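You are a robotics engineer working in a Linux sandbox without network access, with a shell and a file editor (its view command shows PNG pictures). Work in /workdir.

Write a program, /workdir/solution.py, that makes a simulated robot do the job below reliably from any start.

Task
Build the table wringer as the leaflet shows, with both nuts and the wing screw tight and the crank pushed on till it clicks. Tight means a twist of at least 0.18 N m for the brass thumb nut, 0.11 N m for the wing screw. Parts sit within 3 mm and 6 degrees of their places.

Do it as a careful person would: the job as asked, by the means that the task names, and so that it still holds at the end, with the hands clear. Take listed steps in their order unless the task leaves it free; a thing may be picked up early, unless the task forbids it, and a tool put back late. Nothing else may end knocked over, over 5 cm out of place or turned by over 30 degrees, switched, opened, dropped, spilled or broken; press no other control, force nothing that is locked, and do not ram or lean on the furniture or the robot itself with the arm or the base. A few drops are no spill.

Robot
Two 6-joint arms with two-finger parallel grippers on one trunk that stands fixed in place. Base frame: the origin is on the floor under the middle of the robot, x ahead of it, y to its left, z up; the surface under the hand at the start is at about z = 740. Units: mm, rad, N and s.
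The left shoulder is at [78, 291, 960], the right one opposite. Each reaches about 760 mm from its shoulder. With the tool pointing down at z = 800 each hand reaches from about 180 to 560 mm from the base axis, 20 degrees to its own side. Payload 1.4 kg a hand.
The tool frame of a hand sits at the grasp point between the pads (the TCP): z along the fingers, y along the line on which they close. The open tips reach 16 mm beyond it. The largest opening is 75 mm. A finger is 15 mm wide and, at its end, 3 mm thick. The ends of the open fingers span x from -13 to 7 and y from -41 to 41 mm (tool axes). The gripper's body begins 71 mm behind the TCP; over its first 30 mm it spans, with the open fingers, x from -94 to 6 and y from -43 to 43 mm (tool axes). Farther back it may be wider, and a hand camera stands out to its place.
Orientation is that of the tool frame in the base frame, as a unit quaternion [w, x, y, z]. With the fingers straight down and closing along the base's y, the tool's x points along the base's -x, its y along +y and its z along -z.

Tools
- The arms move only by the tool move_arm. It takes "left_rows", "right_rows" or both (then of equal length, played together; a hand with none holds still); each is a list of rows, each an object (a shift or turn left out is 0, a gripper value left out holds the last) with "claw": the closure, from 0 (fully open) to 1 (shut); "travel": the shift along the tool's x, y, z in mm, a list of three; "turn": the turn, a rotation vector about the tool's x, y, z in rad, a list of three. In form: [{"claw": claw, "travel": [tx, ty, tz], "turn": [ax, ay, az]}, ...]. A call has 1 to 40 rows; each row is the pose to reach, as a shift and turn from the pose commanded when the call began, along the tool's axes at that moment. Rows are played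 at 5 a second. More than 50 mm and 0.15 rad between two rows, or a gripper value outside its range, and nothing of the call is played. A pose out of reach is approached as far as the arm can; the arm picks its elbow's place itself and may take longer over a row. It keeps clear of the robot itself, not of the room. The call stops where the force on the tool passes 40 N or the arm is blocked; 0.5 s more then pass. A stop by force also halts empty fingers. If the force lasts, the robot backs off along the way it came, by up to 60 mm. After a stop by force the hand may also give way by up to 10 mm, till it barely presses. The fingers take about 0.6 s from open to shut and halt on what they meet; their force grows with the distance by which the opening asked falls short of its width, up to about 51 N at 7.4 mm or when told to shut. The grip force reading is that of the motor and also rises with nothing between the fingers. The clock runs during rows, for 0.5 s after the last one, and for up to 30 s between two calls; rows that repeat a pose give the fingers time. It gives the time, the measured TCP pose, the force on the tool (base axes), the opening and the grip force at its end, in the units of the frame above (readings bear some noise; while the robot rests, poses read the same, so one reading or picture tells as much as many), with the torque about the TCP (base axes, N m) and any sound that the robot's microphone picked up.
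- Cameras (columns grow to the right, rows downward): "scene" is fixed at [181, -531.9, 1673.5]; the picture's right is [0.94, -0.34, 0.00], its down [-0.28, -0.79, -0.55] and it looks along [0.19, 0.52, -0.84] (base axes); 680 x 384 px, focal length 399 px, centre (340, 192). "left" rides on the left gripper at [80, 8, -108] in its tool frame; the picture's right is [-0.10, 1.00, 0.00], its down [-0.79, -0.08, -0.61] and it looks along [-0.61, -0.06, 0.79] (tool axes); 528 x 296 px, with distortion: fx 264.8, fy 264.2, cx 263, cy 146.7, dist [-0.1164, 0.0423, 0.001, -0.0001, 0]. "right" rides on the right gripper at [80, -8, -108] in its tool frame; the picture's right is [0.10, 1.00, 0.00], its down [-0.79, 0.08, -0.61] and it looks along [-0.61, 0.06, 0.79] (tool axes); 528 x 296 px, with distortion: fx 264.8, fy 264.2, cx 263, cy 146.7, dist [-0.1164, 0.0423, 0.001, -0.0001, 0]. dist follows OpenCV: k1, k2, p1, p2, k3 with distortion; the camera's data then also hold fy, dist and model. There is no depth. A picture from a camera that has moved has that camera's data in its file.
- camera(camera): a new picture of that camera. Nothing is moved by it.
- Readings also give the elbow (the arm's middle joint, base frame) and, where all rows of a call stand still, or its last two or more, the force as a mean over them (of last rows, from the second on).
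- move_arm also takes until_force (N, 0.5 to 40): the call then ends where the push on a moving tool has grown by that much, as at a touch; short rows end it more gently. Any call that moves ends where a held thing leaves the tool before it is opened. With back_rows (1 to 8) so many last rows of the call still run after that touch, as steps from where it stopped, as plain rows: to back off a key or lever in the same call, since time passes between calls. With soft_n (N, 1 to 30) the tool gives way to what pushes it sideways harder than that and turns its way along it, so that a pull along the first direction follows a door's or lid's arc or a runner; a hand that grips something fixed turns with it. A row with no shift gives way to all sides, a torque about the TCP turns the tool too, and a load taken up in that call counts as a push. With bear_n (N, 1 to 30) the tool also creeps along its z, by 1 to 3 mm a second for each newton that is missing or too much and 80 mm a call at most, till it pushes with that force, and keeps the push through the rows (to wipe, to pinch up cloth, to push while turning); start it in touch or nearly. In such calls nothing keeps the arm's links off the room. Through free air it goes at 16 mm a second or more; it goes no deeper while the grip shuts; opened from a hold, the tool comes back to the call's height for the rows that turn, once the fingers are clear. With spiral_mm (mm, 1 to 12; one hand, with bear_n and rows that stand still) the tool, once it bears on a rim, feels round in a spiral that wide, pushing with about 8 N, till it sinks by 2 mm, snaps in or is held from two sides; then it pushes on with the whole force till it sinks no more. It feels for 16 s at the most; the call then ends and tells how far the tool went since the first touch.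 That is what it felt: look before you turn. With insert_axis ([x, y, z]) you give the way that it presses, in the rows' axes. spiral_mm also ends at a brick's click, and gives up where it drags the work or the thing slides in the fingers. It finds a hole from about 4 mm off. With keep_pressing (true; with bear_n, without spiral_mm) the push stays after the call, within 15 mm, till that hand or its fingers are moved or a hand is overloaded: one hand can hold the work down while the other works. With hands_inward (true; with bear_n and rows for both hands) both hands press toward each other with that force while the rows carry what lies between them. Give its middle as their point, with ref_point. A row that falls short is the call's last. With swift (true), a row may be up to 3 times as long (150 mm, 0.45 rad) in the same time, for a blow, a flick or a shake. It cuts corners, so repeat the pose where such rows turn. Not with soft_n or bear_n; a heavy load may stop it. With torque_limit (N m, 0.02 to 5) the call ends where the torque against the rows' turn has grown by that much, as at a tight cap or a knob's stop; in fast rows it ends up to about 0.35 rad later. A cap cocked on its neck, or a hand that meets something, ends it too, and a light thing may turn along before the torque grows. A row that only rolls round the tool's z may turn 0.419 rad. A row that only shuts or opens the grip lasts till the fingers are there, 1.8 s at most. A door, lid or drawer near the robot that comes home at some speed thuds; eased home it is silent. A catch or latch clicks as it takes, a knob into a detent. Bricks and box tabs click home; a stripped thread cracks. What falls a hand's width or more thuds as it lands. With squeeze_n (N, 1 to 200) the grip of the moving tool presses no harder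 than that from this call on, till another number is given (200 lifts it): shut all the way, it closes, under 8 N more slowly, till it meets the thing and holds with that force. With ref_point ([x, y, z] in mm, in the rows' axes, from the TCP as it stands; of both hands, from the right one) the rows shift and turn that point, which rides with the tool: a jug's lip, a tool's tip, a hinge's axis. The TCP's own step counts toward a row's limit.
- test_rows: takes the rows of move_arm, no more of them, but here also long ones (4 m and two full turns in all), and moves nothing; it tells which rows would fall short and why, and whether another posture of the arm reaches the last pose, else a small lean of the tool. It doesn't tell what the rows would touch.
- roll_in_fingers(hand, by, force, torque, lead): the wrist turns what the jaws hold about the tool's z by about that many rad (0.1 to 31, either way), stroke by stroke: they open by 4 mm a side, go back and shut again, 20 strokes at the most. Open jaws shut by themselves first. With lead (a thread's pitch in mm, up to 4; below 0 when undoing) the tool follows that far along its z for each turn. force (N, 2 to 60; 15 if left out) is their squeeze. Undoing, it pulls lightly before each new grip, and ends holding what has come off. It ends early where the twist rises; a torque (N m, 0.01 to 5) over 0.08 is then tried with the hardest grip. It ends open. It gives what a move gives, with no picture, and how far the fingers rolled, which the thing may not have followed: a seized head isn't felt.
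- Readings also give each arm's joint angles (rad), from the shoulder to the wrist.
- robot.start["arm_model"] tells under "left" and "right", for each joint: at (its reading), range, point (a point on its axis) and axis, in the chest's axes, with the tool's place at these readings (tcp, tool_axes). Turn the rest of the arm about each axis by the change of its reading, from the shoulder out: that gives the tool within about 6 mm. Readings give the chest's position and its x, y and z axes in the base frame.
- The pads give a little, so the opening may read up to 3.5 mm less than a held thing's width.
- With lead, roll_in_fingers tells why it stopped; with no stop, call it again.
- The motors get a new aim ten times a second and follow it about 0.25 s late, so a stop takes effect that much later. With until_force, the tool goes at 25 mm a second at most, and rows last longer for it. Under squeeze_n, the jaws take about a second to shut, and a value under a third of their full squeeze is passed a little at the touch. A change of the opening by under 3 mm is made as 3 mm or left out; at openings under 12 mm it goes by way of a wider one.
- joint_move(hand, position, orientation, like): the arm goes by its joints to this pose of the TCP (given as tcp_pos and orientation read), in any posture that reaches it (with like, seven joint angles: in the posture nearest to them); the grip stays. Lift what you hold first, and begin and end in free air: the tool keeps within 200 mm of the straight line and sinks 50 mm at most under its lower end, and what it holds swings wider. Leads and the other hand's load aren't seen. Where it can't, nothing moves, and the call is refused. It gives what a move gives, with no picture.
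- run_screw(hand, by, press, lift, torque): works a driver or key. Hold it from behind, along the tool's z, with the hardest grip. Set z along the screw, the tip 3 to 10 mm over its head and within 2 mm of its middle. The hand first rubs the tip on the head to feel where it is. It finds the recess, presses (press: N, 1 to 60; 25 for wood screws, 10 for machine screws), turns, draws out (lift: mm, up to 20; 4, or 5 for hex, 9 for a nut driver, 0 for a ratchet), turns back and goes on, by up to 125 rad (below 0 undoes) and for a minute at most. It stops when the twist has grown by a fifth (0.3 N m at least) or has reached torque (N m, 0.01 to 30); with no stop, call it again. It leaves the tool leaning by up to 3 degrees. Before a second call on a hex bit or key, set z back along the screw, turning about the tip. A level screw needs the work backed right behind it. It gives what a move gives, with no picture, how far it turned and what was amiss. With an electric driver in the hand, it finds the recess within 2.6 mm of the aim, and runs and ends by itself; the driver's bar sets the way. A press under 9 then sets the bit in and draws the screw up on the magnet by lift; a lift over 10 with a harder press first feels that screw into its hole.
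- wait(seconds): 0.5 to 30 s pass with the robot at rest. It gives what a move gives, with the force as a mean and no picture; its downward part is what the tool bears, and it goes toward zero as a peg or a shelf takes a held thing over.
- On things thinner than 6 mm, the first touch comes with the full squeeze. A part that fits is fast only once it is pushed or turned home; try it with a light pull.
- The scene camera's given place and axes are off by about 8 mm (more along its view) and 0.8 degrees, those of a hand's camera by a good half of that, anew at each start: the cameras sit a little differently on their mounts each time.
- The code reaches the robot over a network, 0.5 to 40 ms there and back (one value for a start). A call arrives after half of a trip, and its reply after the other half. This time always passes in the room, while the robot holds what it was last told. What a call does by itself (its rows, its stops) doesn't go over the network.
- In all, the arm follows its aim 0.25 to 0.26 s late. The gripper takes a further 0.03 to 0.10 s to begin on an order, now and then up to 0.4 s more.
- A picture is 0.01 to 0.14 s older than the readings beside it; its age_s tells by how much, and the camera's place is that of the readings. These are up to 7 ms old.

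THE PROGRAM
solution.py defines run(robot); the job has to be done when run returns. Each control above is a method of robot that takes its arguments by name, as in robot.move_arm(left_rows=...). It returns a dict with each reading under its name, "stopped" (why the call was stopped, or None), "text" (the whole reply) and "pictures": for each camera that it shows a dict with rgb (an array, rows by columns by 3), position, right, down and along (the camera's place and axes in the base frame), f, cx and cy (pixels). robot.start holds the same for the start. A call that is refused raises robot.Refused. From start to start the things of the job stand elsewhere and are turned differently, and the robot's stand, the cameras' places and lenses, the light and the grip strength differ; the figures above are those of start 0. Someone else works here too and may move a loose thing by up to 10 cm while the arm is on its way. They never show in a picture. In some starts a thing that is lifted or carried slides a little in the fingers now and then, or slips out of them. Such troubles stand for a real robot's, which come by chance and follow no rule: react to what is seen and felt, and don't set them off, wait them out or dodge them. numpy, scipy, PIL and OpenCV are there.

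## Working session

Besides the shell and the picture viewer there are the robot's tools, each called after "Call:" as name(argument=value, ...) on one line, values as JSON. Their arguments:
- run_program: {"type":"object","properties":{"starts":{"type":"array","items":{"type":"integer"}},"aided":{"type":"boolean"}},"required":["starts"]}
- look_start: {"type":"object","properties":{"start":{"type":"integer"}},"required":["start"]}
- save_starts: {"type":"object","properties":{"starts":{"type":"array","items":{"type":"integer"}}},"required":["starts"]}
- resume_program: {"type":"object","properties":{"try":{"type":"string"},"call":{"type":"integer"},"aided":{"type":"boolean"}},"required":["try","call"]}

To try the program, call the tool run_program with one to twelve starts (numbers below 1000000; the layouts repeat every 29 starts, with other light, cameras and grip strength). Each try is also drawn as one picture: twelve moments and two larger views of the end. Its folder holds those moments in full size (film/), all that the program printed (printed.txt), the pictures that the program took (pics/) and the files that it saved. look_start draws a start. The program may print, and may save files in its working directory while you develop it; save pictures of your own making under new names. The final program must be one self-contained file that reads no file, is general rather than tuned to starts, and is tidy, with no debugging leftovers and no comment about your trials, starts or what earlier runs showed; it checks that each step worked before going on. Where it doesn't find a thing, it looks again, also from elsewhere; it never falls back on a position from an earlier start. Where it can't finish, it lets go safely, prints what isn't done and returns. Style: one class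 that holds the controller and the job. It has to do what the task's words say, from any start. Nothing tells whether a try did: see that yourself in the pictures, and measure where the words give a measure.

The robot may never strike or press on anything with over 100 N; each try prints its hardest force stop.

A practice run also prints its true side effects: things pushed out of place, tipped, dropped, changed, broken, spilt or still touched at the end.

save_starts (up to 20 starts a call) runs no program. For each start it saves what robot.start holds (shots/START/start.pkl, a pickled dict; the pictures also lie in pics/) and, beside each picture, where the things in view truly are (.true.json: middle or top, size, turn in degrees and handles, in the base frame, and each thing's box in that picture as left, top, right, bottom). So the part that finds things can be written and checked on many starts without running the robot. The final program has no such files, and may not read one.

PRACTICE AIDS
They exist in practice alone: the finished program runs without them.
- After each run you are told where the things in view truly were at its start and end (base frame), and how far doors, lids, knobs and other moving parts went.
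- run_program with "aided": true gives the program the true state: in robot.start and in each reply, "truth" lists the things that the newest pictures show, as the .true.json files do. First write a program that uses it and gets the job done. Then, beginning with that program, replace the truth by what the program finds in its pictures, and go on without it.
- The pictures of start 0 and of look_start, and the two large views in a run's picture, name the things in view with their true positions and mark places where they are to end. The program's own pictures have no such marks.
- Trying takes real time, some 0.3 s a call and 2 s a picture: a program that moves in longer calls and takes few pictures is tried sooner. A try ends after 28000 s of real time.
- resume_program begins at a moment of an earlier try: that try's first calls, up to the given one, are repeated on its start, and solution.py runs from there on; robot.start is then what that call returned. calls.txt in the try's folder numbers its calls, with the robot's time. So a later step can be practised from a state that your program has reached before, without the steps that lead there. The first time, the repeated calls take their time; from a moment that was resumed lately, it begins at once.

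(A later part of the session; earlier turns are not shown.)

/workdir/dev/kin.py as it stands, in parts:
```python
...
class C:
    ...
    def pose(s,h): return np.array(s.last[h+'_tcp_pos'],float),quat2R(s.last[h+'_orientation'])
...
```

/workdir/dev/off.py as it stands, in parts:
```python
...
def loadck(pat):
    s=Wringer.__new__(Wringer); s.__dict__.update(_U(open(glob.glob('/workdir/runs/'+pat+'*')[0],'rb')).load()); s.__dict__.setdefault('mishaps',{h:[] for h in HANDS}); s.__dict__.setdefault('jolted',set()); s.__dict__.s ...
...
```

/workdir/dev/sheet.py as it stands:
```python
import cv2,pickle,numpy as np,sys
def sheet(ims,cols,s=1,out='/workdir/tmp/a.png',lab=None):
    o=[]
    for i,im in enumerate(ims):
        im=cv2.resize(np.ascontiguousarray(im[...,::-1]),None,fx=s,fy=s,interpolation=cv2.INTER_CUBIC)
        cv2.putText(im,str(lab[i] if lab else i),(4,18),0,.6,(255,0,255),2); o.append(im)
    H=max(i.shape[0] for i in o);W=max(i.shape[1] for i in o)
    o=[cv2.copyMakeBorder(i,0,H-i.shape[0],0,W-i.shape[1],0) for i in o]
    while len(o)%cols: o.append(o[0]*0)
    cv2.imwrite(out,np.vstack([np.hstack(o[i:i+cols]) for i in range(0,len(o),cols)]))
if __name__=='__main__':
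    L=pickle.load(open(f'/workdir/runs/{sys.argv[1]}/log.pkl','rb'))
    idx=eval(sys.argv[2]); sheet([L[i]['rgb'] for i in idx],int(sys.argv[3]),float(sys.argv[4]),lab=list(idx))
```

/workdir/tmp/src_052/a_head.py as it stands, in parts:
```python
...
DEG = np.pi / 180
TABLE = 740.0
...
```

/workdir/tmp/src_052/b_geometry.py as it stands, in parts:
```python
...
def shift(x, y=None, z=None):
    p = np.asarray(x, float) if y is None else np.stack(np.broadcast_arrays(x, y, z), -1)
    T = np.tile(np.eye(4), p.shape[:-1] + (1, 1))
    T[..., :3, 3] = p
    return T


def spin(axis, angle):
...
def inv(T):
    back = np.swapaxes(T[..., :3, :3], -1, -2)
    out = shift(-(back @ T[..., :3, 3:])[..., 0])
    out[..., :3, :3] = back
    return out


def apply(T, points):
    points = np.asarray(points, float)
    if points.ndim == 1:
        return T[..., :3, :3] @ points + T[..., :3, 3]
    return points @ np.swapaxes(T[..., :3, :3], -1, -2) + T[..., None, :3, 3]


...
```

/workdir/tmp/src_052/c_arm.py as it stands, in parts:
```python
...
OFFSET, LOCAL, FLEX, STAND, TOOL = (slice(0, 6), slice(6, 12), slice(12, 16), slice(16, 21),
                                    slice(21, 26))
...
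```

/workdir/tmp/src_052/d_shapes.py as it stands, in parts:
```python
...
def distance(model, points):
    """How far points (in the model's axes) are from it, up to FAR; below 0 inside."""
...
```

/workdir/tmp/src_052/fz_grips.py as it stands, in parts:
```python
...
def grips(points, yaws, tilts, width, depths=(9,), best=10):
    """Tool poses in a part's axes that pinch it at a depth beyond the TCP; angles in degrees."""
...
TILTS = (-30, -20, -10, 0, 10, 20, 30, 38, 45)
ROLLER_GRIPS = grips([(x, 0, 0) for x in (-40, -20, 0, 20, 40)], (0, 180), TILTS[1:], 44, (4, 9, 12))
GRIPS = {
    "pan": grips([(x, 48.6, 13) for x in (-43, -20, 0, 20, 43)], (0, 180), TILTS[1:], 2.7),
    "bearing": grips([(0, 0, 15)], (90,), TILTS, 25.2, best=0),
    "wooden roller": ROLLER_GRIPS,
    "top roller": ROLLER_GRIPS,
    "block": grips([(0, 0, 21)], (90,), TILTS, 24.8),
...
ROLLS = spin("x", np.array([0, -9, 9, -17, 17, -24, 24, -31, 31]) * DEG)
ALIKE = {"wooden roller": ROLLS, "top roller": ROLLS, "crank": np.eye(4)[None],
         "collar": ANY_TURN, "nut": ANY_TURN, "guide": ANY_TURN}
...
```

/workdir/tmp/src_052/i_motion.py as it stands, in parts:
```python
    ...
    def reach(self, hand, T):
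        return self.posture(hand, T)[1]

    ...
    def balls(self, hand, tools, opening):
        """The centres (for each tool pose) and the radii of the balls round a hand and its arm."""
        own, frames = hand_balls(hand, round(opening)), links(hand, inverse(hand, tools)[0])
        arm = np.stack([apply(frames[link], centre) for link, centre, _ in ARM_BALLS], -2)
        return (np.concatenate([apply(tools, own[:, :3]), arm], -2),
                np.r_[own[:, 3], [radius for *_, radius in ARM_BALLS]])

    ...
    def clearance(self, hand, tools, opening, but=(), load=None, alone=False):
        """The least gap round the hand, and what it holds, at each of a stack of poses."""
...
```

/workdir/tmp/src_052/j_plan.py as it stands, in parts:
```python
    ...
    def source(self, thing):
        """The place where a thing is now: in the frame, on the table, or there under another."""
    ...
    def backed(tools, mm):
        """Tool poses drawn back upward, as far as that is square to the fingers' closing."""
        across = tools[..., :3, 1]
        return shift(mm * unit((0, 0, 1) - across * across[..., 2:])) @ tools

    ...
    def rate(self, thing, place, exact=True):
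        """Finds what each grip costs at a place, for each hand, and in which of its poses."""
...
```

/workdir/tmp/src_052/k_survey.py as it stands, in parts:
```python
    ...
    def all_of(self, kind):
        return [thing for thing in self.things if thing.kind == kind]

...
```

```bash
cd /workdir && cat src/i_motion.py; ls runs/052_start307/pics | tail -8
```

```text
    # -- moving: an order is a pose as the motors read it, all other poses are true ones --------

    def call(self, control, **arguments):
        try:
            self.reply = getattr(self.robot, control)(**arguments)
        except self.robot.Refused as refusal:
            raise Setback(f"a move was refused: {refusal}") from None
        self.clicked |= any(sound in str(self.reply.get("heard")) for sound in ("click", "snap"))
        return self.reply

    def reading(self, hand):
        T = shift(self.reply[hand + "_tcp_pos"])
        T[:3, :3] = Rotation.from_quat(np.roll(self.reply[hand + "_orientation"], -1)).as_matrix()
        return T

    def width(self, hand):
        return self.reply[hand + "_width"]

    def truly(self, hand, order):
        return true_tool(hand, inverse(hand, order)[0], self.errors[hand])

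    def tool(self, hand):
        return self.truly(hand, self.reading(hand))

    def aim(self, hand, T, rounds=3):
        """The order that brings the tool to a pose."""
        order = T
        for _ in range(rounds):
            q = inverse(hand, order)[0]
            order = T @ inv(true_tool(hand, q, self.errors[hand])) @ forward(hand, q)
        return order

    def posture(self, hand, T):
        """The angles that a pose needs, and how far they stay from their limits, as read and truly."""
        q, margin = inverse(hand, self.aim(hand, T, 1))
        return q, np.minimum(margin, (JOINT_LIMITS - abs(q + self.errors[hand][OFFSET])).min(-1))

    def reach(self, hand, T):
        return self.posture(hand, T)[1]

    def play(self, hand, orders, opening=None, hold=2, **options):
        """Plays orders as rows; tells whether they ran to their end.

        A row that falls a little short ends a call, and the next call goes on from there."""
        orders = list(orders) + [orders[-1]] * hold
        for _ in range(24):
            steps = untwist(inv(self.order[hand]) @ np.array(orders[:40])).round(6)
            count = int(np.argmax(np.r_[norm(steps[:, 3:]) > 2.3, True]))
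            rows = [{"travel": v[:3].tolist(), "turn": v[3:].tolist()} for v in steps[:count]]
            if opening is not None:
                self.opening[hand] = opening
                rows[0]["claw"] = float(1 - opening / OPEN)
            if self.call("move_arm", **{hand + "_rows": rows}, **options)["stopped"]:
                break
            short = re.search(r"\(row (\d+):.*?short by ([\d.]+) mm and ([\d.]+) rad", self.reply["text"])
            count, mm, rad = map(float, short.groups()) if short else (count, 0, 0)
            last, orders = orders[int(count) - 1], orders[int(count):]
            miss = untwist(inv(last) @ self.reading(hand))
            shares = np.minimum((mm, rad) / (norm(miss.reshape(2, 3)) + 1e-6), 1)
            self.order[hand] = last @ twist(miss * shares.repeat(3))
            if mm > 30 or rad > 0.3:
                break
            if short:
                orders = self.line(self.order[hand], [T for T in orders if not np.allclose(T, last)], 48)
            if not orders:
                return True
        self.order[hand] = self.reading(hand)
        if "passed its limit" in str(self.reply["stopped"]):
            self.jolted.add(hand)
        if self.load[hand] and "left the tool" in str(self.reply["stopped"]):
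            self.lose(hand)
        return False

    def halted(self, hand):
        self.jolted.add(hand)
        return Setback(f"the {hand} hand was stopped: {self.reply['stopped'] or 'it falls short'}")

    def lose(self, hand):
        """Notes that a thing has fallen from the fingers, or has turned over between them."""
        thing, self.load[hand] = self.load[hand], None
        self.set_fingers(hand, 0)
        if self.width(hand) > 3:
            thing.askew, self.load[hand] = True, thing
        else:
            thing.pose, thing.hand, thing.lost = self.tool(hand) @ thing.held, None, True
        raise Setback(f"the {thing.kind} slipped in the fingers")

    def line(self, start, orders, step):
        """Rows from one order through others, at most `step` apart."""
        rows = [start]
        for order, mm in zip(orders, np.broadcast_to(step, len(orders))):
            v = untwist(inv(rows[-1]) @ order)
            count = max(norm(v[:3]) / mm, norm(v[3:]) / min(0.11, mm / 120), 1)
            rows += list(between(rows[-1], order, int(np.ceil(count))))
        return rows[1:]

    def move(self, hand, poses, step=25.0, **options):
        """Goes straight through one or more poses."""
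        orders = self.aim(hand, np.reshape(poses, (-1, 4, 4)))
        return self.play(hand, self.line(self.order[hand], orders, step), **options)

    def settle(self, hand):
        """In free air the reading tells where the order truly leads."""
        reading = self.reading(hand)
        near = norm((reading - self.order[hand])[:3, 3]) < 7
        self.order[hand] = between(self.order[hand], reading, 2)[0] if near else reading

    def relax(self, hand):
        """Takes the strain out of an arm that holds something fixed."""
        self.play(hand, self.line(self.order[hand], [shift(0, 0, -1) @ self.reading(hand)], 6))

    def set_fingers(self, hand, opening, **options):
        self.play(hand, [self.order[hand]], float(np.clip(opening, 0, OPEN)), hold=1, **options)

    def look(self, hand):
        pic = picture(self.robot.camera(camera=hand)["pictures"][hand])
        pic.hand, pic.q = hand, inverse(hand, pic.given @ inv(self.given[hand]))[0]
        pic.hidden = hand_mask(pic, self.mount[hand], self.width(hand))
        return pic

    # -- clearance and paths --------------------------------------------------------------------

    def balls(self, hand, tools, opening):
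        """The centres (for each tool pose) and the radii of the balls round a hand and its arm."""
        own, frames = hand_balls(hand, round(opening)), links(hand, inverse(hand, tools)[0])
        arm = np.stack([apply(frames[link], centre) for link, centre, _ in ARM_BALLS], -2)
        return (np.concatenate([apply(tools, own[:, :3]), arm], -2),
                np.r_[own[:, 3], [radius for *_, radius in ARM_BALLS]])

    def gaps(self, points, but=()):
        """How far points (in groups) are from the things on the table."""
        gap = np.full(points.shape[:-1], FAR)
        low, high = points.min(-2), points.max(-2)
        for thing in self.things:
            if thing.hand or thing.lost or any(thing is other for other in but):
                continue
            corners = apply(thing.pose, thing.model.corners)
            a, b = corners.min(0) - FAR, corners.max(0) + FAR
            rows = np.flatnonzero(((high > a) & (low < b)).all(-1))
            i, j = np.nonzero(((points[rows] > a) & (points[rows] < b)).all(-1))
            near = rows[i], j
            gap[near] = np.minimum(gap[near], distance(thing.model, apply(inv(thing.pose), points[near])))
        return gap

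    def clearance(self, hand, tools, opening, but=(), load=None, alone=False):
        """The least gap round the hand, and what it holds, at each of a stack of poses."""
        centres, radii = self.balls(hand, tools, opening)
        if load:
            points = apply(PIVOTS @ load.held if load.askew else load.held, skin(load.kind)).reshape(-1, 3)
            centres = np.concatenate([centres, apply(tools, points)], 1)
            radii = np.r_[radii, np.zeros(len(points))]
        x, y, z = np.moveaxis(centres, -1, 0)
        body = np.min([np.maximum(np.maximum(x - 173, z - 872), abs(y) - 500), np.hypot(x - 30, y) - 70,
                       np.maximum(np.hypot(x - 60, abs(y) - 300) - 75, z - 1040)], 0)
        camera = apply(inv(links(hand, inverse(hand, tools)[0])[0]) @ tools, (87, 0, -117))
        floor = (z - np.minimum(radii, 13)).min(1) - TABLE
        gaps = self.gaps(centres, but)
        gap = np.min([(gaps - radii * (gaps < FAR - 1)).min(1), 3 * (body - radii).min(1),
                      2 * (norm(camera[:, :2]) - 65), floor + 5 * np.clip(floor - 1, 0, 1)], 0)
        if alone:
            return gap
        others, sizes = self.balls(OTHER[hand], self.tool(OTHER[hand]), OPEN)
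        others = others[sizes > 20][None, :, None] - centres[:, None, radii > 20]
        return np.minimum(gap, (norm(others) - 115).min((1, 2)))

    def route(self, hand, goal, wanted):
        """Rows on a clear way to a pose, or None. Two trees of paths grow till they meet.

        Away from both ends the gap has to grow to the one wanted, the faster the wider that is."""
        load = self.load[hand]
        opening = self.width(hand) if load else self.opening[hand]
        ends = np.array([self.truly(hand, self.order[hand]), goal])
        room = self.clearance(hand, ends, opening, load=load)
        q = inverse(hand, np.array([self.order[hand], self.aim(hand, goal)]))[0]
        start, end = np.clip(q, -JOINT_LIMITS, JOINT_LIMITS)

        def extend(a, b):
            q = np.linspace(a, b, int(joint_span(a, b) / 18) + 2)[1:]
            tools = true_tool(hand, q, self.errors[hand])
            gap = self.clearance(hand, tools, opening, load=load)
            away = norm(tools[:, None, :3, 3] - ends[:, :3, 3])
            clear = gap >= np.minimum((np.minimum(room, 12) - 2 + min(wanted, 26) / 50 * away).min(1), wanted)
            return Record(q=q[:np.argmin(np.r_[clear, False])], gap=gap, whole=clear.all())

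        trees, path = ([[start]], [[end]]), [start, end] if extend(start, end).whole else None
        for turn, target in enumerate(self.postures(hand, start, end) if path is None else ()):
            for tree in trees[::1 - 2 * (turn % 2)]:
                chain = tree[np.argmin(joint_span(np.array([c[-1] for c in tree]), target))]
                grown = extend(chain[-1], target)
                if not len(grown.q):
                    break
                target = grown.q[-1 if grown.whole else len(grown.q) * 2 // 3]
                tree.append(chain + [target])
            else:
                if grown.whole:
                    path = trees[0][-1] + trees[1][-1][-2::-1]
                    break
        if path is None:
            return None
        for _ in range(24 * (len(path) > 2)):
            i, j = sorted(self.random.choice(len(path) - 1, 2, replace=False))
            a, b = (path[k] + (path[k + 1] - path[k]) * self.random.random() for k in (i, j))
            if extend(a, b).whole:
                path = path[:i + 1] + [a, b] + path[j + 1:]
        q = np.concatenate([[start]] + [np.linspace(a, b, int(joint_span(a, b) / 12) + 2)[1:]
                                        for a, b in zip(path, path[1:])])
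        return self.pace(hand, q, self.clearance(hand, true_tool(hand, q, self.errors[hand]),
                                                 opening, load=load))

    def postures(self, hand, start, end, count=300):
        """Random joint angles above the way between two postures, the first ones near to it."""
        share = np.clip(self.random.uniform(-0.4, 1.4, (count, 1)), 0, 1)
        spread = np.minimum(0.4 + np.arange(count) / 80, 1.6)[:, None]
        noise = self.random.normal(size=(count, 6)) * spread * (40, 40, 0, 0.2, 0.2, 0.35)
        noise[:, 2] = self.random.uniform(20, 260, count)
        q = inverse(hand, shift(noise[:, :3]) @ forward(hand, start + share * (end - start))
                    @ twist(noise * (0, 0, 0, 1, 1, 1)))[0]
        q[:, 3] = np.minimum(q[:, 3], 1.45 - max(self.errors[hand][3], 0))
        return q[self.reach(hand, true_tool(hand, q, self.errors[hand])) > 0.05]

    @staticmethod
    def pace(hand, q, gap):
        """Spreads rows over a path of joint angles, the closer the less room there is."""
        tools = forward(hand, q)
        v = untwist(inv(tools[:-1]) @ tools[1:])
        step = np.clip(1.3 * np.minimum(gap[1:], gap[:-1]), 12, 32)
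        rows = np.r_[0, np.cumsum(np.maximum(norm(v[:, :3]) / step, norm(v[:, 3:]) / 0.1) + 1e-6)]
        at = np.linspace(0, rows[-1], int(rows[-1]) + 2)[1:]
        return forward(hand, np.stack([np.interp(at, rows, joint) for joint in q.T], 1))

    def travel(self, hand, goal, opening=None):
        """Goes to a pose in free air; the other hand makes room first."""
        if norm(self.reading(OTHER[hand])[:3, 3] - PARKED[OTHER[hand]][:3, 3]) > 60:
            self.go(OTHER[hand], PARKED[OTHER[hand]])
        self.go(hand, goal, opening)

    def roomy(self, hand, tool, openings):
        """The nearest pose at or above a pose where the fingers have room to change their opening."""
        stops = np.array([tool] + [self.raised(hand, tool, mm) for mm in (15, 30, 45, 65)])
        room = np.min([self.clearance(hand, stops, w) for w in np.linspace(*openings, 7)], 0)
        best = np.argmax(np.where(self.reach(hand, stops) > 0.01, np.minimum(room, 8), -FAR))
        return stops[best] if best else tool

    def go(self, hand, goal, opening=None):
        """The fingers narrow as the hand sets out, and widen as it arrives."""
        stop, narrow = goal, None if opening is None else min(opening, self.opening[hand])
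        if narrow != opening:
            stop = self.roomy(hand, goal, (narrow, opening))
        elif opening is not None:
            here = self.truly(hand, self.order[hand])
            start = self.roomy(hand, here, (self.opening[hand], opening))
            if start is not here:
                self.move(hand, start, 12, hold=0)
            self.opening[hand] = opening
        long_load = self.load[hand] and self.load[hand].model.radius > 70
        for wanted in (44, 32, 22, 13, 6)[0 if long_load else 2:]:
            rows = self.route(hand, stop, wanted)
            if rows is not None:
                break
        else:
            raise Setback(f"the {hand} hand finds no clear way")
        if not self.play(hand, self.line(self.order[hand], rows, 48), narrow, 2 * (narrow == opening)):
            raise self.halted(hand)
        if narrow != opening:
            self.set_fingers(hand, opening)
        if stop is not goal:
            self.move(hand, goal, 12)

207_left.json
207_left.png
218_left.json
218_left.png
220_left.json
220_left.png
224_right.json
224_right.png
```

```bash
cd /workdir && cat > tmp/t4.py <<'E'
exec(open('/workdir/dev/off.py').read())
for ck in ('ck0044','ck0191_swing'):
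  s=loadck('052_start307/'+ck)
  top=s.all_of('top roller')[0]; wood=s.all_of('wooden roller')[0]
  def show(tag):
    p=s.rate(top,s.source(top)); r=p.rated[0]; k=np.argsort(r)[:5]
    print(ck,tag,top.pose[:3,3],np.isfinite(r).sum(),[(round(r[i],1),GRIPS['top roller'].tilts[i].item(),GRIPS['top roller'].poses[i][:3,3].round().tolist(),int(np.degrees(np.arctan2(*ALIKE['top roller'][p.best[0,i]][2,1:3])))) for i in k])
  ALIKE['top roller']=ROLLS; GRIPS['top roller']=ROLLER_GRIPS
  show('as is')
  s.things=[t for t in s.things if t is not wood]; show('no wood')
  ALIKE['top roller']=spin("x", np.array([0, -9, 9, -17, 17, -24, 24, -31, 31,-38,38,-45,45,-52,52]) * DEG); show('rolls')
  GRIPS['top roller']=grips([(x, 0, 0) for x in (-55,-40, -20, 0, 20, 40,55)], (0, 180), TILTS[1:], 44, (4, 9, 12)); show('wide')
E
OMP_NUM_THREADS=1 python3 tmp/t4.py; grep -h "PLAN top roller" runs/05[02]*/log.txt | awk '$1>150' | cut -c1-130 | head -30; grep -n "ROLLS" src/*.py | cut -c1-150
```

```text
ck0044 as is [642.79 538.9  770.  ] 6 [(np.float64(4.1), 45, [-28.0, 0.0, 8.0], -17), (np.float64(4.2), 45, [-48.0, 0.0, 8.0], -17), (np.float64(4.3), 38, [-47.0, 0.0, 9.0], -17), (np.float64(14.1), -20, [-44.0, 0.0, 11.0], -17), (np.float64(14.4), 45, [-8.0, 0.0, 8.0], -17)]
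ck0044 no wood [642.79 538.9  770.  ] 6 [(np.float64(4.1), 45, [-28.0, 0.0, 8.0], -17), (np.float64(4.2), 45, [-48.0, 0.0, 8.0], -17), (np.float64(4.3), 38, [-47.0, 0.0, 9.0], -17), (np.float64(14.1), -20, [-44.0, 0.0, 11.0], -17), (np.float64(14.4), 45, [-8.0, 0.0, 8.0], -17)]
ck0044 rolls [642.79 538.9  770.  ] 6 [(np.float64(4.1), 45, [-28.0, 0.0, 8.0], -17), (np.float64(4.2), 45, [-48.0, 0.0, 8.0], -17), (np.float64(4.3), 38, [-47.0, 0.0, 9.0], -17), (np.float64(14.1), -20, [-44.0, 0.0, 11.0], -17), (np.float64(14.4), 45, [-8.0, 0.0, 8.0], -17)]
ck0044 wide [642.79 538.9  770.  ] 11 [(np.float64(4.1), 45, [-28.0, 0.0, 8.0], -17), (np.float64(4.2), 45, [-48.0, 0.0, 8.0], -17), (np.float64(4.3), 38, [-47.0, 0.0, 9.0], -17), (np.float64(4.3), 38, [-62.0, 0.0, 9.0], -17), (np.float64(4.4), 45, [-63.0, 0.0, 8.0], -17)]
ck0191_swing as is [642.79 538.9  770.  ] 0 [(np.float64(inf), -20, [-39.0, 0.0, 4.0], 0), (np.float64(inf), -20, [-37.0, 0.0, 8.0], 0), (np.float64(inf), -20, [-36.0, 0.0, 11.0], 0), (np.float64(inf), -10, [-39.0, 0.0, 4.0], 0), (np.float64(inf), -10, [-38.0, 0.0, 9.0], 0)]
ck0191_swing no wood [642.79 538.9  770.  ] 0 [(np.float64(inf), -20, [-39.0, 0.0, 4.0], 0), (np.float64(inf), -20, [-37.0, 0.0, 8.0], 0), (np.float64(inf), -20, [-36.0, 0.0, 11.0], 0), (np.float64(inf), -10, [-39.0, 0.0, 4.0], 0), (np.float64(inf), -10, [-38.0, 0.0, 9.0], 0)]
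ck0191_swing rolls [642.79 538.9  770.  ] 0 [(np.float64(inf), -20, [-39.0, 0.0, 4.0], 0), (np.float64(inf), -20, [-37.0, 0.0, 8.0], 0), (np.float64(inf), -20, [-36.0, 0.0, 11.0], 0), (np.float64(inf), -10, [-39.0, 0.0, 4.0], 0), (np.float64(inf), -10, [-38.0, 0.0, 9.0], 0)]
ck0191_swing wide [642.79 538.9  770.  ] 1 [(np.float64(15.1), -20, [-59.0, 0.0, 11.0], -17), (np.float64(inf), -20, [54.0, 0.0, 4.0], 0), (np.float64(inf), -20, [52.0, 0.0, 8.0], 0), (np.float64(inf), -20, [51.0, 0.0, 11.0], 0), (np.float64(inf), -10, [54.0, 0.0, 4.0], 0)]
295 489s PLAN top roller left cost 3.3 tilt -10 lean 0 at [20.9 -0.  -4.9] [571.7 429.  770. ] -> [386.9 143.6 864. ] cpu 0.8
317 558s PLAN top roller left cost 2.3 tilt 10 lean 0 at [-0.9  0.  -4.9] [522.7 294.6 770. ] -> [374.4   4.  864. ] cpu 0.6
158 333s PLAN top roller left cost 5.2 tilt 0 lean 0 at [0. 0. 3.] [623.3 404.4 770. ] -> [386.3 103.2 864. ] cpu 0.7
170 386s PLAN top roller left cost 5.2 tilt 0 lean 0 at [0. 0. 3.] [623.3 404.4 770. ] -> [348.6  85.7 864. ] cpu 0.6
216 494s PLAN top roller left cost 5.3 tilt 0 lean 0 at [0. 0. 3.] [623.3 404.4 770. ] -> [352.9  88.4 864. ] cpu 0.8
228 529s PLAN top roller left cost 5.3 tilt 0 lean 0 at [0. 0. 3.] [623.3 404.4 770. ] -> [345.9  96.8 864. ] cpu 0.5
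246 582s PLAN top roller left cost 5.3 tilt 0 lean 0 at [0. 0. 3.] [623.3 404.4 770. ] -> [327.3  95.2 864. ] cpu 0.7
455 908s PLAN top roller left cost 5.3 tilt 0 lean 0 at [0. 0. 3.] [623.3 404.4 770. ] -> [327.4  95.8 864. ] cpu 0.7
346 642s PLAN top roller left cost 4.7 tilt 0 lean 0 at [0. 0. 3.] [625.6 310.6 770. ] -> [400.7  13.7 864. ] cpu 0.8
302 504s PLAN top roller left cost 4.2 tilt 10 lean 0 at [-19.1   0.   -4.9] [576.9 497.  770. ] -> [367.4 177.3 864. ] cpu 0.8
342 659s PLAN top roller left cost 2.5 tilt 0 lean 0 at [-20.   0.  -5.] [488.8 410.3 770. ] -> [388.9 124.5 864. ] cpu 0.7
348 628s PLAN top roller left cost 2.3 tilt 10 lean 0 at [ 0.9  0.  -4.9] [503.9 373.  770. ] -> [346.7  24.1 864. ] cpu 0.8
166 341s PLAN top roller left cost 2.8 tilt 30 lean 0 at [ 2.5  0.  -4.3] [556.5 558.5 770. ] -> [355.3 240.2 864. ] cpu 0.6
363 623s PLAN top roller left cost 4.3 tilt 20 lean 0 at [-38.3   0.   -4.7] [556.5 558.5 770. ] -> [355.7 239.9 864. ] cpu 0.6
160 309s PLAN top roller left cost 6.0 tilt 20 lean 0 at [-1.   0.   2.8] [567.1 607.1 770. ] -> [385.2  79.4 864. ] cpu 0.8
172 337s PLAN top roller left cost 5.8 tilt 20 lean 0 at [-1.   0.   2.8] [567.1 607.1 770. ] -> [385.5  81.6 864. ] cpu 0.8
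191 385s PLAN top roller left cost 5.6 tilt 20 lean 0 at [-1.   0.   2.8] [567.1 607.1 770. ] -> [386.  85. 864.] cpu 0.5
406 710s PLAN top roller left cost 6.1 tilt 10 lean 0 at [-40.5   0.    3. ] [567.1 607.1 770. ] -> [385.2  84.8 864. ] cpu 1.8
168 370s PLAN top roller left cost 3.3 tilt -10 zz 1.0>0.96 at [20.9 -0.  -4.9] [496.2 490.1 770. ] -> [413.9 191.  864. ] cpu 0.8
195 443s PLAN top roller left cost 3.4 tilt -10 zz 1.0>0.96 at [20.9 -0.  -4.9] [496.2 490.1 770. ] -> [409.6 193.6 864. ] cpu 0.9
366 678s PLAN top roller left cost 3.3 tilt -10 zz 1.0>0.96 at [20.9 -0.  -4.9] [496.2 490.1 770. ] -> [409.1 192.3 864. ] cpu 0.8
152 301s PLAN top roller left cost 3.8 tilt 0 zz 1.0>0.86 at [0. 0. 0.] [588.5 374.6 770. ] -> [373.4  44.2 864. ] cpu 0.8
168 344s PLAN top roller left cost 3.8 tilt 30 zz 1.0>0.99 at [-2.5  0.  -4.3] [588.5 374.6 770. ] -> [357.1  31.9 864. ] cpu 0.8
340 626s PLAN top roller left cost 3.8 tilt 0 zz 1.0>0.86 at [0. 0. 0.] [588.5 374.6 770. ] -> [358.4  33.6 864. ] cpu 0.9
154 430s PLAN top roller left cost 4.7 tilt 0 zz 1.0>0.86 at [0. 0. 3.] [645.2 203.8 770. ] -> [407.2 -78.9 864. ] cpu 0.7
166 486s PLAN top roller left cost 4.7 tilt 0 zz 1.0>0.86 at [0. 0. 3.] [645.2 203.8 770. ] -> [407.2 -78.9 864. ] cpu 0.8
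180 553s PLAN top roller left cost 4.7 tilt 0 zz 1.0>0.86 at [0. 0. 3.] [645.2 203.8 770. ] -> [407.4 -79.  864. ] cpu 0.7
159 322s PLAN top roller left cost 4.8 tilt 0 zz 1.0>0.86 at [0. 0. 3.] [615.5 454.6 770. ] -> [408.9 163.2 864. ] cpu 0.9
173 366s PLAN top roller left cost 4.9 tilt 0 zz 1.0>0.86 at [0. 0. 3.] [615.5 454.6 770. ] -> [388.4 193.6 864. ] cpu 0.7
203 439s PLAN top roller left cost 5.0 tilt 0 zz 1.0>0.86 at [0. 0. 3.] [615.5 454.6 770. ] -> [382.2 191.  864. ] cpu 0.6
src/fz_grips.py:140:ROLLS = spin("x", np.array([0, -9, 9, -17, 17, -24, 24, -31, 31]) * DEG)
src/fz_grips.py:141:ALIKE = {"wooden roller": ROLLS, "top roller": ROLLS, "crank": np.eye(4)[None],
```

```bash
cd /workdir && cat > tmp/t4.py <<'E'
exec(open('/workdir/dev/off.py').read())
s=loadck('052_start307/ck0191_swing')
top=s.all_of('top roller')[0]; wood=s.all_of('wooden roller')[0]
print(s.errors['left'][OFFSET], loadck('052_start307/ck0044').errors['left'][OFFSET])
G=grips([(x, 0, 0) for x in (-55,-40, -20)], (0, 180), TILTS[1:], 44, (4, 9, 12))
for gone in (0,1):
  if gone: s.things=[t for t in s.things if t is not wood]
  for roll in (-12,-17,-20,-24,-28,-31,-38,-45,-52):
    tools=top.pose@spin('x',roll*DEG)@G.poses
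    way=s.source(top).way
    m=np.min([s.reach('left',T) for T in (tools,shift(way[-1])@tools,s.backed(tools,35))],0)
    c=s.clearance('left',tools,54,[top],alone=True)
    ok=m>0.01
    k=np.argmax(np.where(ok,c,-99))
    print(gone,roll,'reach ok',ok.sum(),'max m',m.max().round(2),'best clear',c[k].round(1),'m',m[k].round(2),G.tilts[k],G.poses[k][:3,3], 'max clear',c.max().round(1))
    if gone and roll in (-24,-31):
        cen,rad=s.balls('left',tools[[k]],54)
        for t in s.things:
            if t is not top:
                d=distance(t.model,apply(inv(t.pose),cen[0]))-rad
                if d.min()<8: print('    ',t.kind,d.min().round(1),apply(inv(tools[k]),cen[0][d.argmin()]),rad[d.argmin()].round(1))
        print('     floor',(cen[0][:,2]-np.minimum(rad,13)).min()-TABLE)
E
OMP_NUM_THREADS=1 python3 tmp/t4.py; cat src/c_arm.py | sed -n 1,134p
```

```text
[-0.02 -0.   -0.   -0.02  0.02  0.01] [-0.02 -0.   -0.01 -0.01  0.03  0.01]
0 -12 reach ok 0 max m -0.07 best clear -0.7 m -0.63 -20 [-53.63   0.     3.76] max clear 5.6
0 -17 reach ok 17 max m 0.06 best clear 1.8 m 0.02 -20 [-59.1    0.    11.28] max clear 3.1
0 -20 reach ok 51 max m 0.13 best clear 1.7 m 0.03 0 [-55.   0.  12.] max clear 1.7
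0 -24 reach ok 73 max m 0.23 best clear -0.1 m 0.13 0 [-55.   0.  12.] max clear -0.1
0 -28 reach ok 87 max m 0.33 best clear -1.7 m 0.03 0 [-55.   0.  12.] max clear -1.7
0 -31 reach ok 96 max m 0.4 best clear -2.7 m 0.11 0 [-55.   0.  12.] max clear -2.7
0 -38 reach ok 105 max m 0.56 best clear -4.7 m 0.27 0 [-55.   0.  12.] max clear -4.7
0 -45 reach ok 111 max m 0.69 best clear -12.1 m 0.65 45 [-63.49   0.     8.49] max clear -12.1
0 -52 reach ok 118 max m 0.72 best clear -15.0 m 0.36 -20 [-58.08   0.     8.46] max clear -15.0
1 -12 reach ok 0 max m -0.07 best clear -0.7 m -0.63 -20 [-53.63   0.     3.76] max clear 5.6
1 -17 reach ok 17 max m 0.06 best clear 1.8 m 0.02 -20 [-59.1    0.    11.28] max clear 3.1
1 -20 reach ok 51 max m 0.13 best clear 1.7 m 0.03 0 [-55.   0.  12.] max clear 1.7
1 -24 reach ok 73 max m 0.23 best clear -0.1 m 0.13 0 [-55.   0.  12.] max clear -0.1
     cradle -0.1 [  4.98 -28.52  14.6 ] 1.5
     floor 14.509341871751076
1 -28 reach ok 87 max m 0.33 best clear -1.7 m 0.03 0 [-55.   0.  12.] max clear -1.7
1 -31 reach ok 96 max m 0.4 best clear -2.7 m 0.11 0 [-55.   0.  12.] max clear -2.7
     cradle -2.7 [-4.15 28.52 14.6 ] 1.5
     floor 11.567529248656228
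1 -38 reach ok 105 max m 0.56 best clear -3.2 m 0.19 0 [-20.   0.  12.] max clear -3.2
1 -45 reach ok 111 max m 0.69 best clear -3.6 m 0.42 0 [-55.   0.   9.] max clear -3.6
1 -52 reach ok 118 max m 0.72 best clear -3.6 m 0.55 0 [-55.   0.  12.] max clear -3.6
# ---------------------------------------------------------------------------------------------
# The arm. Its six angles are: turret, shoulder, elbow, wrist pitch, wrist yaw and roll.

DOWN = np.diag([-1.0, 1.0, -1.0, 1.0])
WRIST_TO_TCP = np.array([-44.0, 0.0, -166.3])
JOINT_LIMITS = np.array([1.7, 2.059, 2.9, 1.536, 1.536, 2.059])
STIFFNESS = np.array([80, 80, 80, 20, 10, 10])
UPPER_ARM, FOREARM, FOREARM_BEND = 264.0, np.hypot(245, 60), np.arctan2(60, 245)
LINK_MASSES = ((1.3, (0, 0, 140)), (1.0, (130, 0, 50)), (0.45, (10, 0, -55)),
               (0.4, (0, 0, -20)), (0.7, (-10, 0, -90)))

# The errors of an arm that the filter estimates, and how large they may be at first.
OFFSET, LOCAL, FLEX, STAND, TOOL = (slice(0, 6), slice(6, 12), slice(12, 16), slice(16, 21),
                                    slice(21, 26))
ARM_SPREAD = np.r_[np.array([1.2, 1.2, 1.2, 2.2, 2.2, 2.2]) * DEG, [0.1 * DEG] * 6,
                   np.array([0.1, 0.1, 0.3, 0.5]) * DEG, [7, 7, 5, 0.7 * DEG, 0.7 * DEG],
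                   [1, 1, 1, 0.2 * DEG, 0.2 * DEG]]
ARM_USUAL = np.r_[np.zeros(12), np.array([0.05, 0.05, 0.3, 1.0]) * DEG, np.zeros(10)]


def shoulder(hand):
    return np.array([60.0, 300.0 * SIDE[hand], 960.0])


def links(hand, q):
    """The poses of the five links beyond the turret."""
    q = np.moveaxis(q, -1, 0)
    upper = shift(shoulder(hand)) @ spin("z", q[0]) @ shift(20, 0, 0) @ spin("y", q[1])
    fore = upper @ shift(0, 0, UPPER_ARM) @ spin("y", q[2] - np.pi / 2)
    pitch = fore @ shift(245, 0, 60) @ spin("y", q[3] - np.pi / 2)
    yaw = pitch @ shift(0, 0, -74) @ spin("x", q[4])
    return [upper, fore, pitch, yaw, yaw @ spin("z", q[5])]


def forward(hand, q):
    return links(hand, q)[-1] @ shift(WRIST_TO_TCP) @ DOWN


def inverse(hand, T):
    """The angles for a tool pose, and how far they stay from their limits (below 0: too far)."""
    M = (T @ DOWN)[..., :3, :3]
    wrist = T[..., :3, 3] - M @ WRIST_TO_TCP - shoulder(hand)
    turret = np.arctan2(wrist[..., 1], wrist[..., 0])
    N = spin("z", -turret)[..., :3, :3] @ M
    yaw = -np.arcsin(np.clip(N[..., 1, 2], -1, 1))
    lean = np.arctan2(N[..., 0, 2], N[..., 2, 2])
    roll = np.arctan2(N[..., 1, 0], N[..., 1, 1])
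    out = norm(wrist[..., :2]) - 20 + 74 * np.sin(lean)
    up = wrist[..., 2] + 74 * np.cos(lean)
    span = np.hypot(out, up)
    bend = np.arccos(np.clip((span ** 2 - UPPER_ARM ** 2 - FOREARM ** 2)
                             / (2 * UPPER_ARM * FOREARM), -1, 1))
    lift = np.arctan2(out, up) - np.arctan2(FOREARM * np.sin(bend),
                                            UPPER_ARM + FOREARM * np.cos(bend))
    elbow = bend + FOREARM_BEND
    pitch = lean + np.pi - lift - elbow
    q = np.stack([turret, lift, elbow, pitch, yaw, roll], -1)
    return q, np.min([(JOINT_LIMITS - abs(q)).min(-1), lift + 1.2, (UPPER_ARM + FOREARM - span) / 150], 0)


def joint_span(a, b):
    """Roughly how far the hand goes between two postures."""
    return norm((a - b) * (330, 330, 300, 200, 170, 120))


def softness(hand, tools, way):
    """Roughly how far (mm) the fingertips give way for each newton that pushes them along a way."""
    q = inverse(hand, tools)[0][..., None, :]
    levers = (apply(forward(hand, q + 1e-3 * np.eye(6)), (0, 0, 16)) - apply(forward(hand, q), (0, 0, 16))) @ way
    return 1e3 * levers ** 2 @ (1 / STIFFNESS)


def true_tool(hand, q, errors):
    """Where the tool truly is when the joints read q."""
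    frames = links(hand, q)
    torques = []
    for joint, axis in enumerate((1, 1, 1, 0)):
        lever = sum(mass * (apply(T, centre) - frames[joint][..., :3, 3])
                    for T, (mass, centre) in zip(frames[joint:], LINK_MASSES[joint:]))
        torques.append((np.cross(lever, [0, 0, -9.81e-3]) * frames[joint][..., :3, axis]).sum(-1))
    bent = q + errors[..., OFFSET] + errors[..., LOCAL]
    bent[..., 1:5] += errors[..., FLEX] * np.stack(torques, -1)
    none = np.zeros(errors.shape[:-1] + (1,))
    stand = about(shoulder(hand), twist(np.concatenate([errors[..., STAND], none], -1)))
    return stand @ forward(hand, bent) @ twist(np.concatenate([errors[..., TOOL], none], -1))


def pointing(hand, x, y, z, yaw, tilt):
    """A tool pose; y and the yaw (degrees) count toward the hand's own side."""
    return flat(x, y * SIDE[hand], yaw * SIDE[hand] * DEG, z) @ spin("y", -tilt * DEG) @ DOWN


PARKED = {hand: pointing(hand, 220, 520, 1020, 40, 10) for hand in HANDS}

# Cuts through a finger: place along the tool's z, reach along its -x, thickness.
FINGER = np.array([(16, -4.5, 2.8), (1, -17, 5.3), (-12, -29, 7.5), (-30, -48, 14.5),
                   (-50, -90, 23), (-65, -94, 29)])
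FINGER_BACK = 6.5
CAMERA_MOUNT = {"left": (79.8, 7.9, -108.2, -0.4969, -0.5472, 1.602),
                "right": (79.8, -7.8, -107.0, -0.5339, -0.4835, 1.4159)}


def finger_cuts(width, side):
    """The four corners of each cut through one finger."""
    return np.array([[(x, side * (width / 2 + y), z) for x in (reach, FINGER_BACK) for y in (0, t)]
                     for z, reach, t in FINGER])


@lru_cache(None)
def hand_balls(hand, width):
    """The hand as balls (x, y, z, radius) in the tool's axes."""
    balls = []
    for z in (14.6, 10, 5, 0, -5, -11, -17, -24, -31, -39, -48, -56):
        reach, thick = (np.interp(-z, -FINGER[:, 0], FINGER[:, k]) for k in (1, 2))
        r = min(thick / 2, 9)
        for x in np.linspace(reach + r, FINGER_BACK - r, int((FINGER_BACK - reach) / (r + 2)) + 1):
            for y in {r, thick - r}:
                balls += [(x, side * (width / 2 + y), z, r) for side in (1, -1)]
    balls += [(x, y, z, 9) for x in np.linspace(-85, -2, 7) for y in np.linspace(-40, 40, 7)
              for z in (-66, -78)]
    balls += [(-44, 0, z, 33) for z in (-105, -130, -155, -180)]
    eye = 8 * SIDE[hand]
    balls += [(x, eye * x / 80, -117, 9) for x in (0, 15, 30, 45, 60, 72)]
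    balls.append((87, eye, -117, 21))
    return np.array(balls)


# Balls round the forearm and the wrist: link, centre and radius.
ARM_BALLS = [(1, (x, 0, 60), 40) for x in (40, 90, 140, 195)] + [
    (1, (245, 20, 60), 38), (1, (245, -20, 60), 38),
    (2, (0, 0, -35), 36), (2, (0, 0, -74), 36), (2, (35, 0, -74), 33), (2, (62, 0, -74), 33)] + [
    (2, (87, 20 * np.sin(a), 20 * np.cos(a) - 74), 14) for a in np.arange(8) * 45 * DEG]
```

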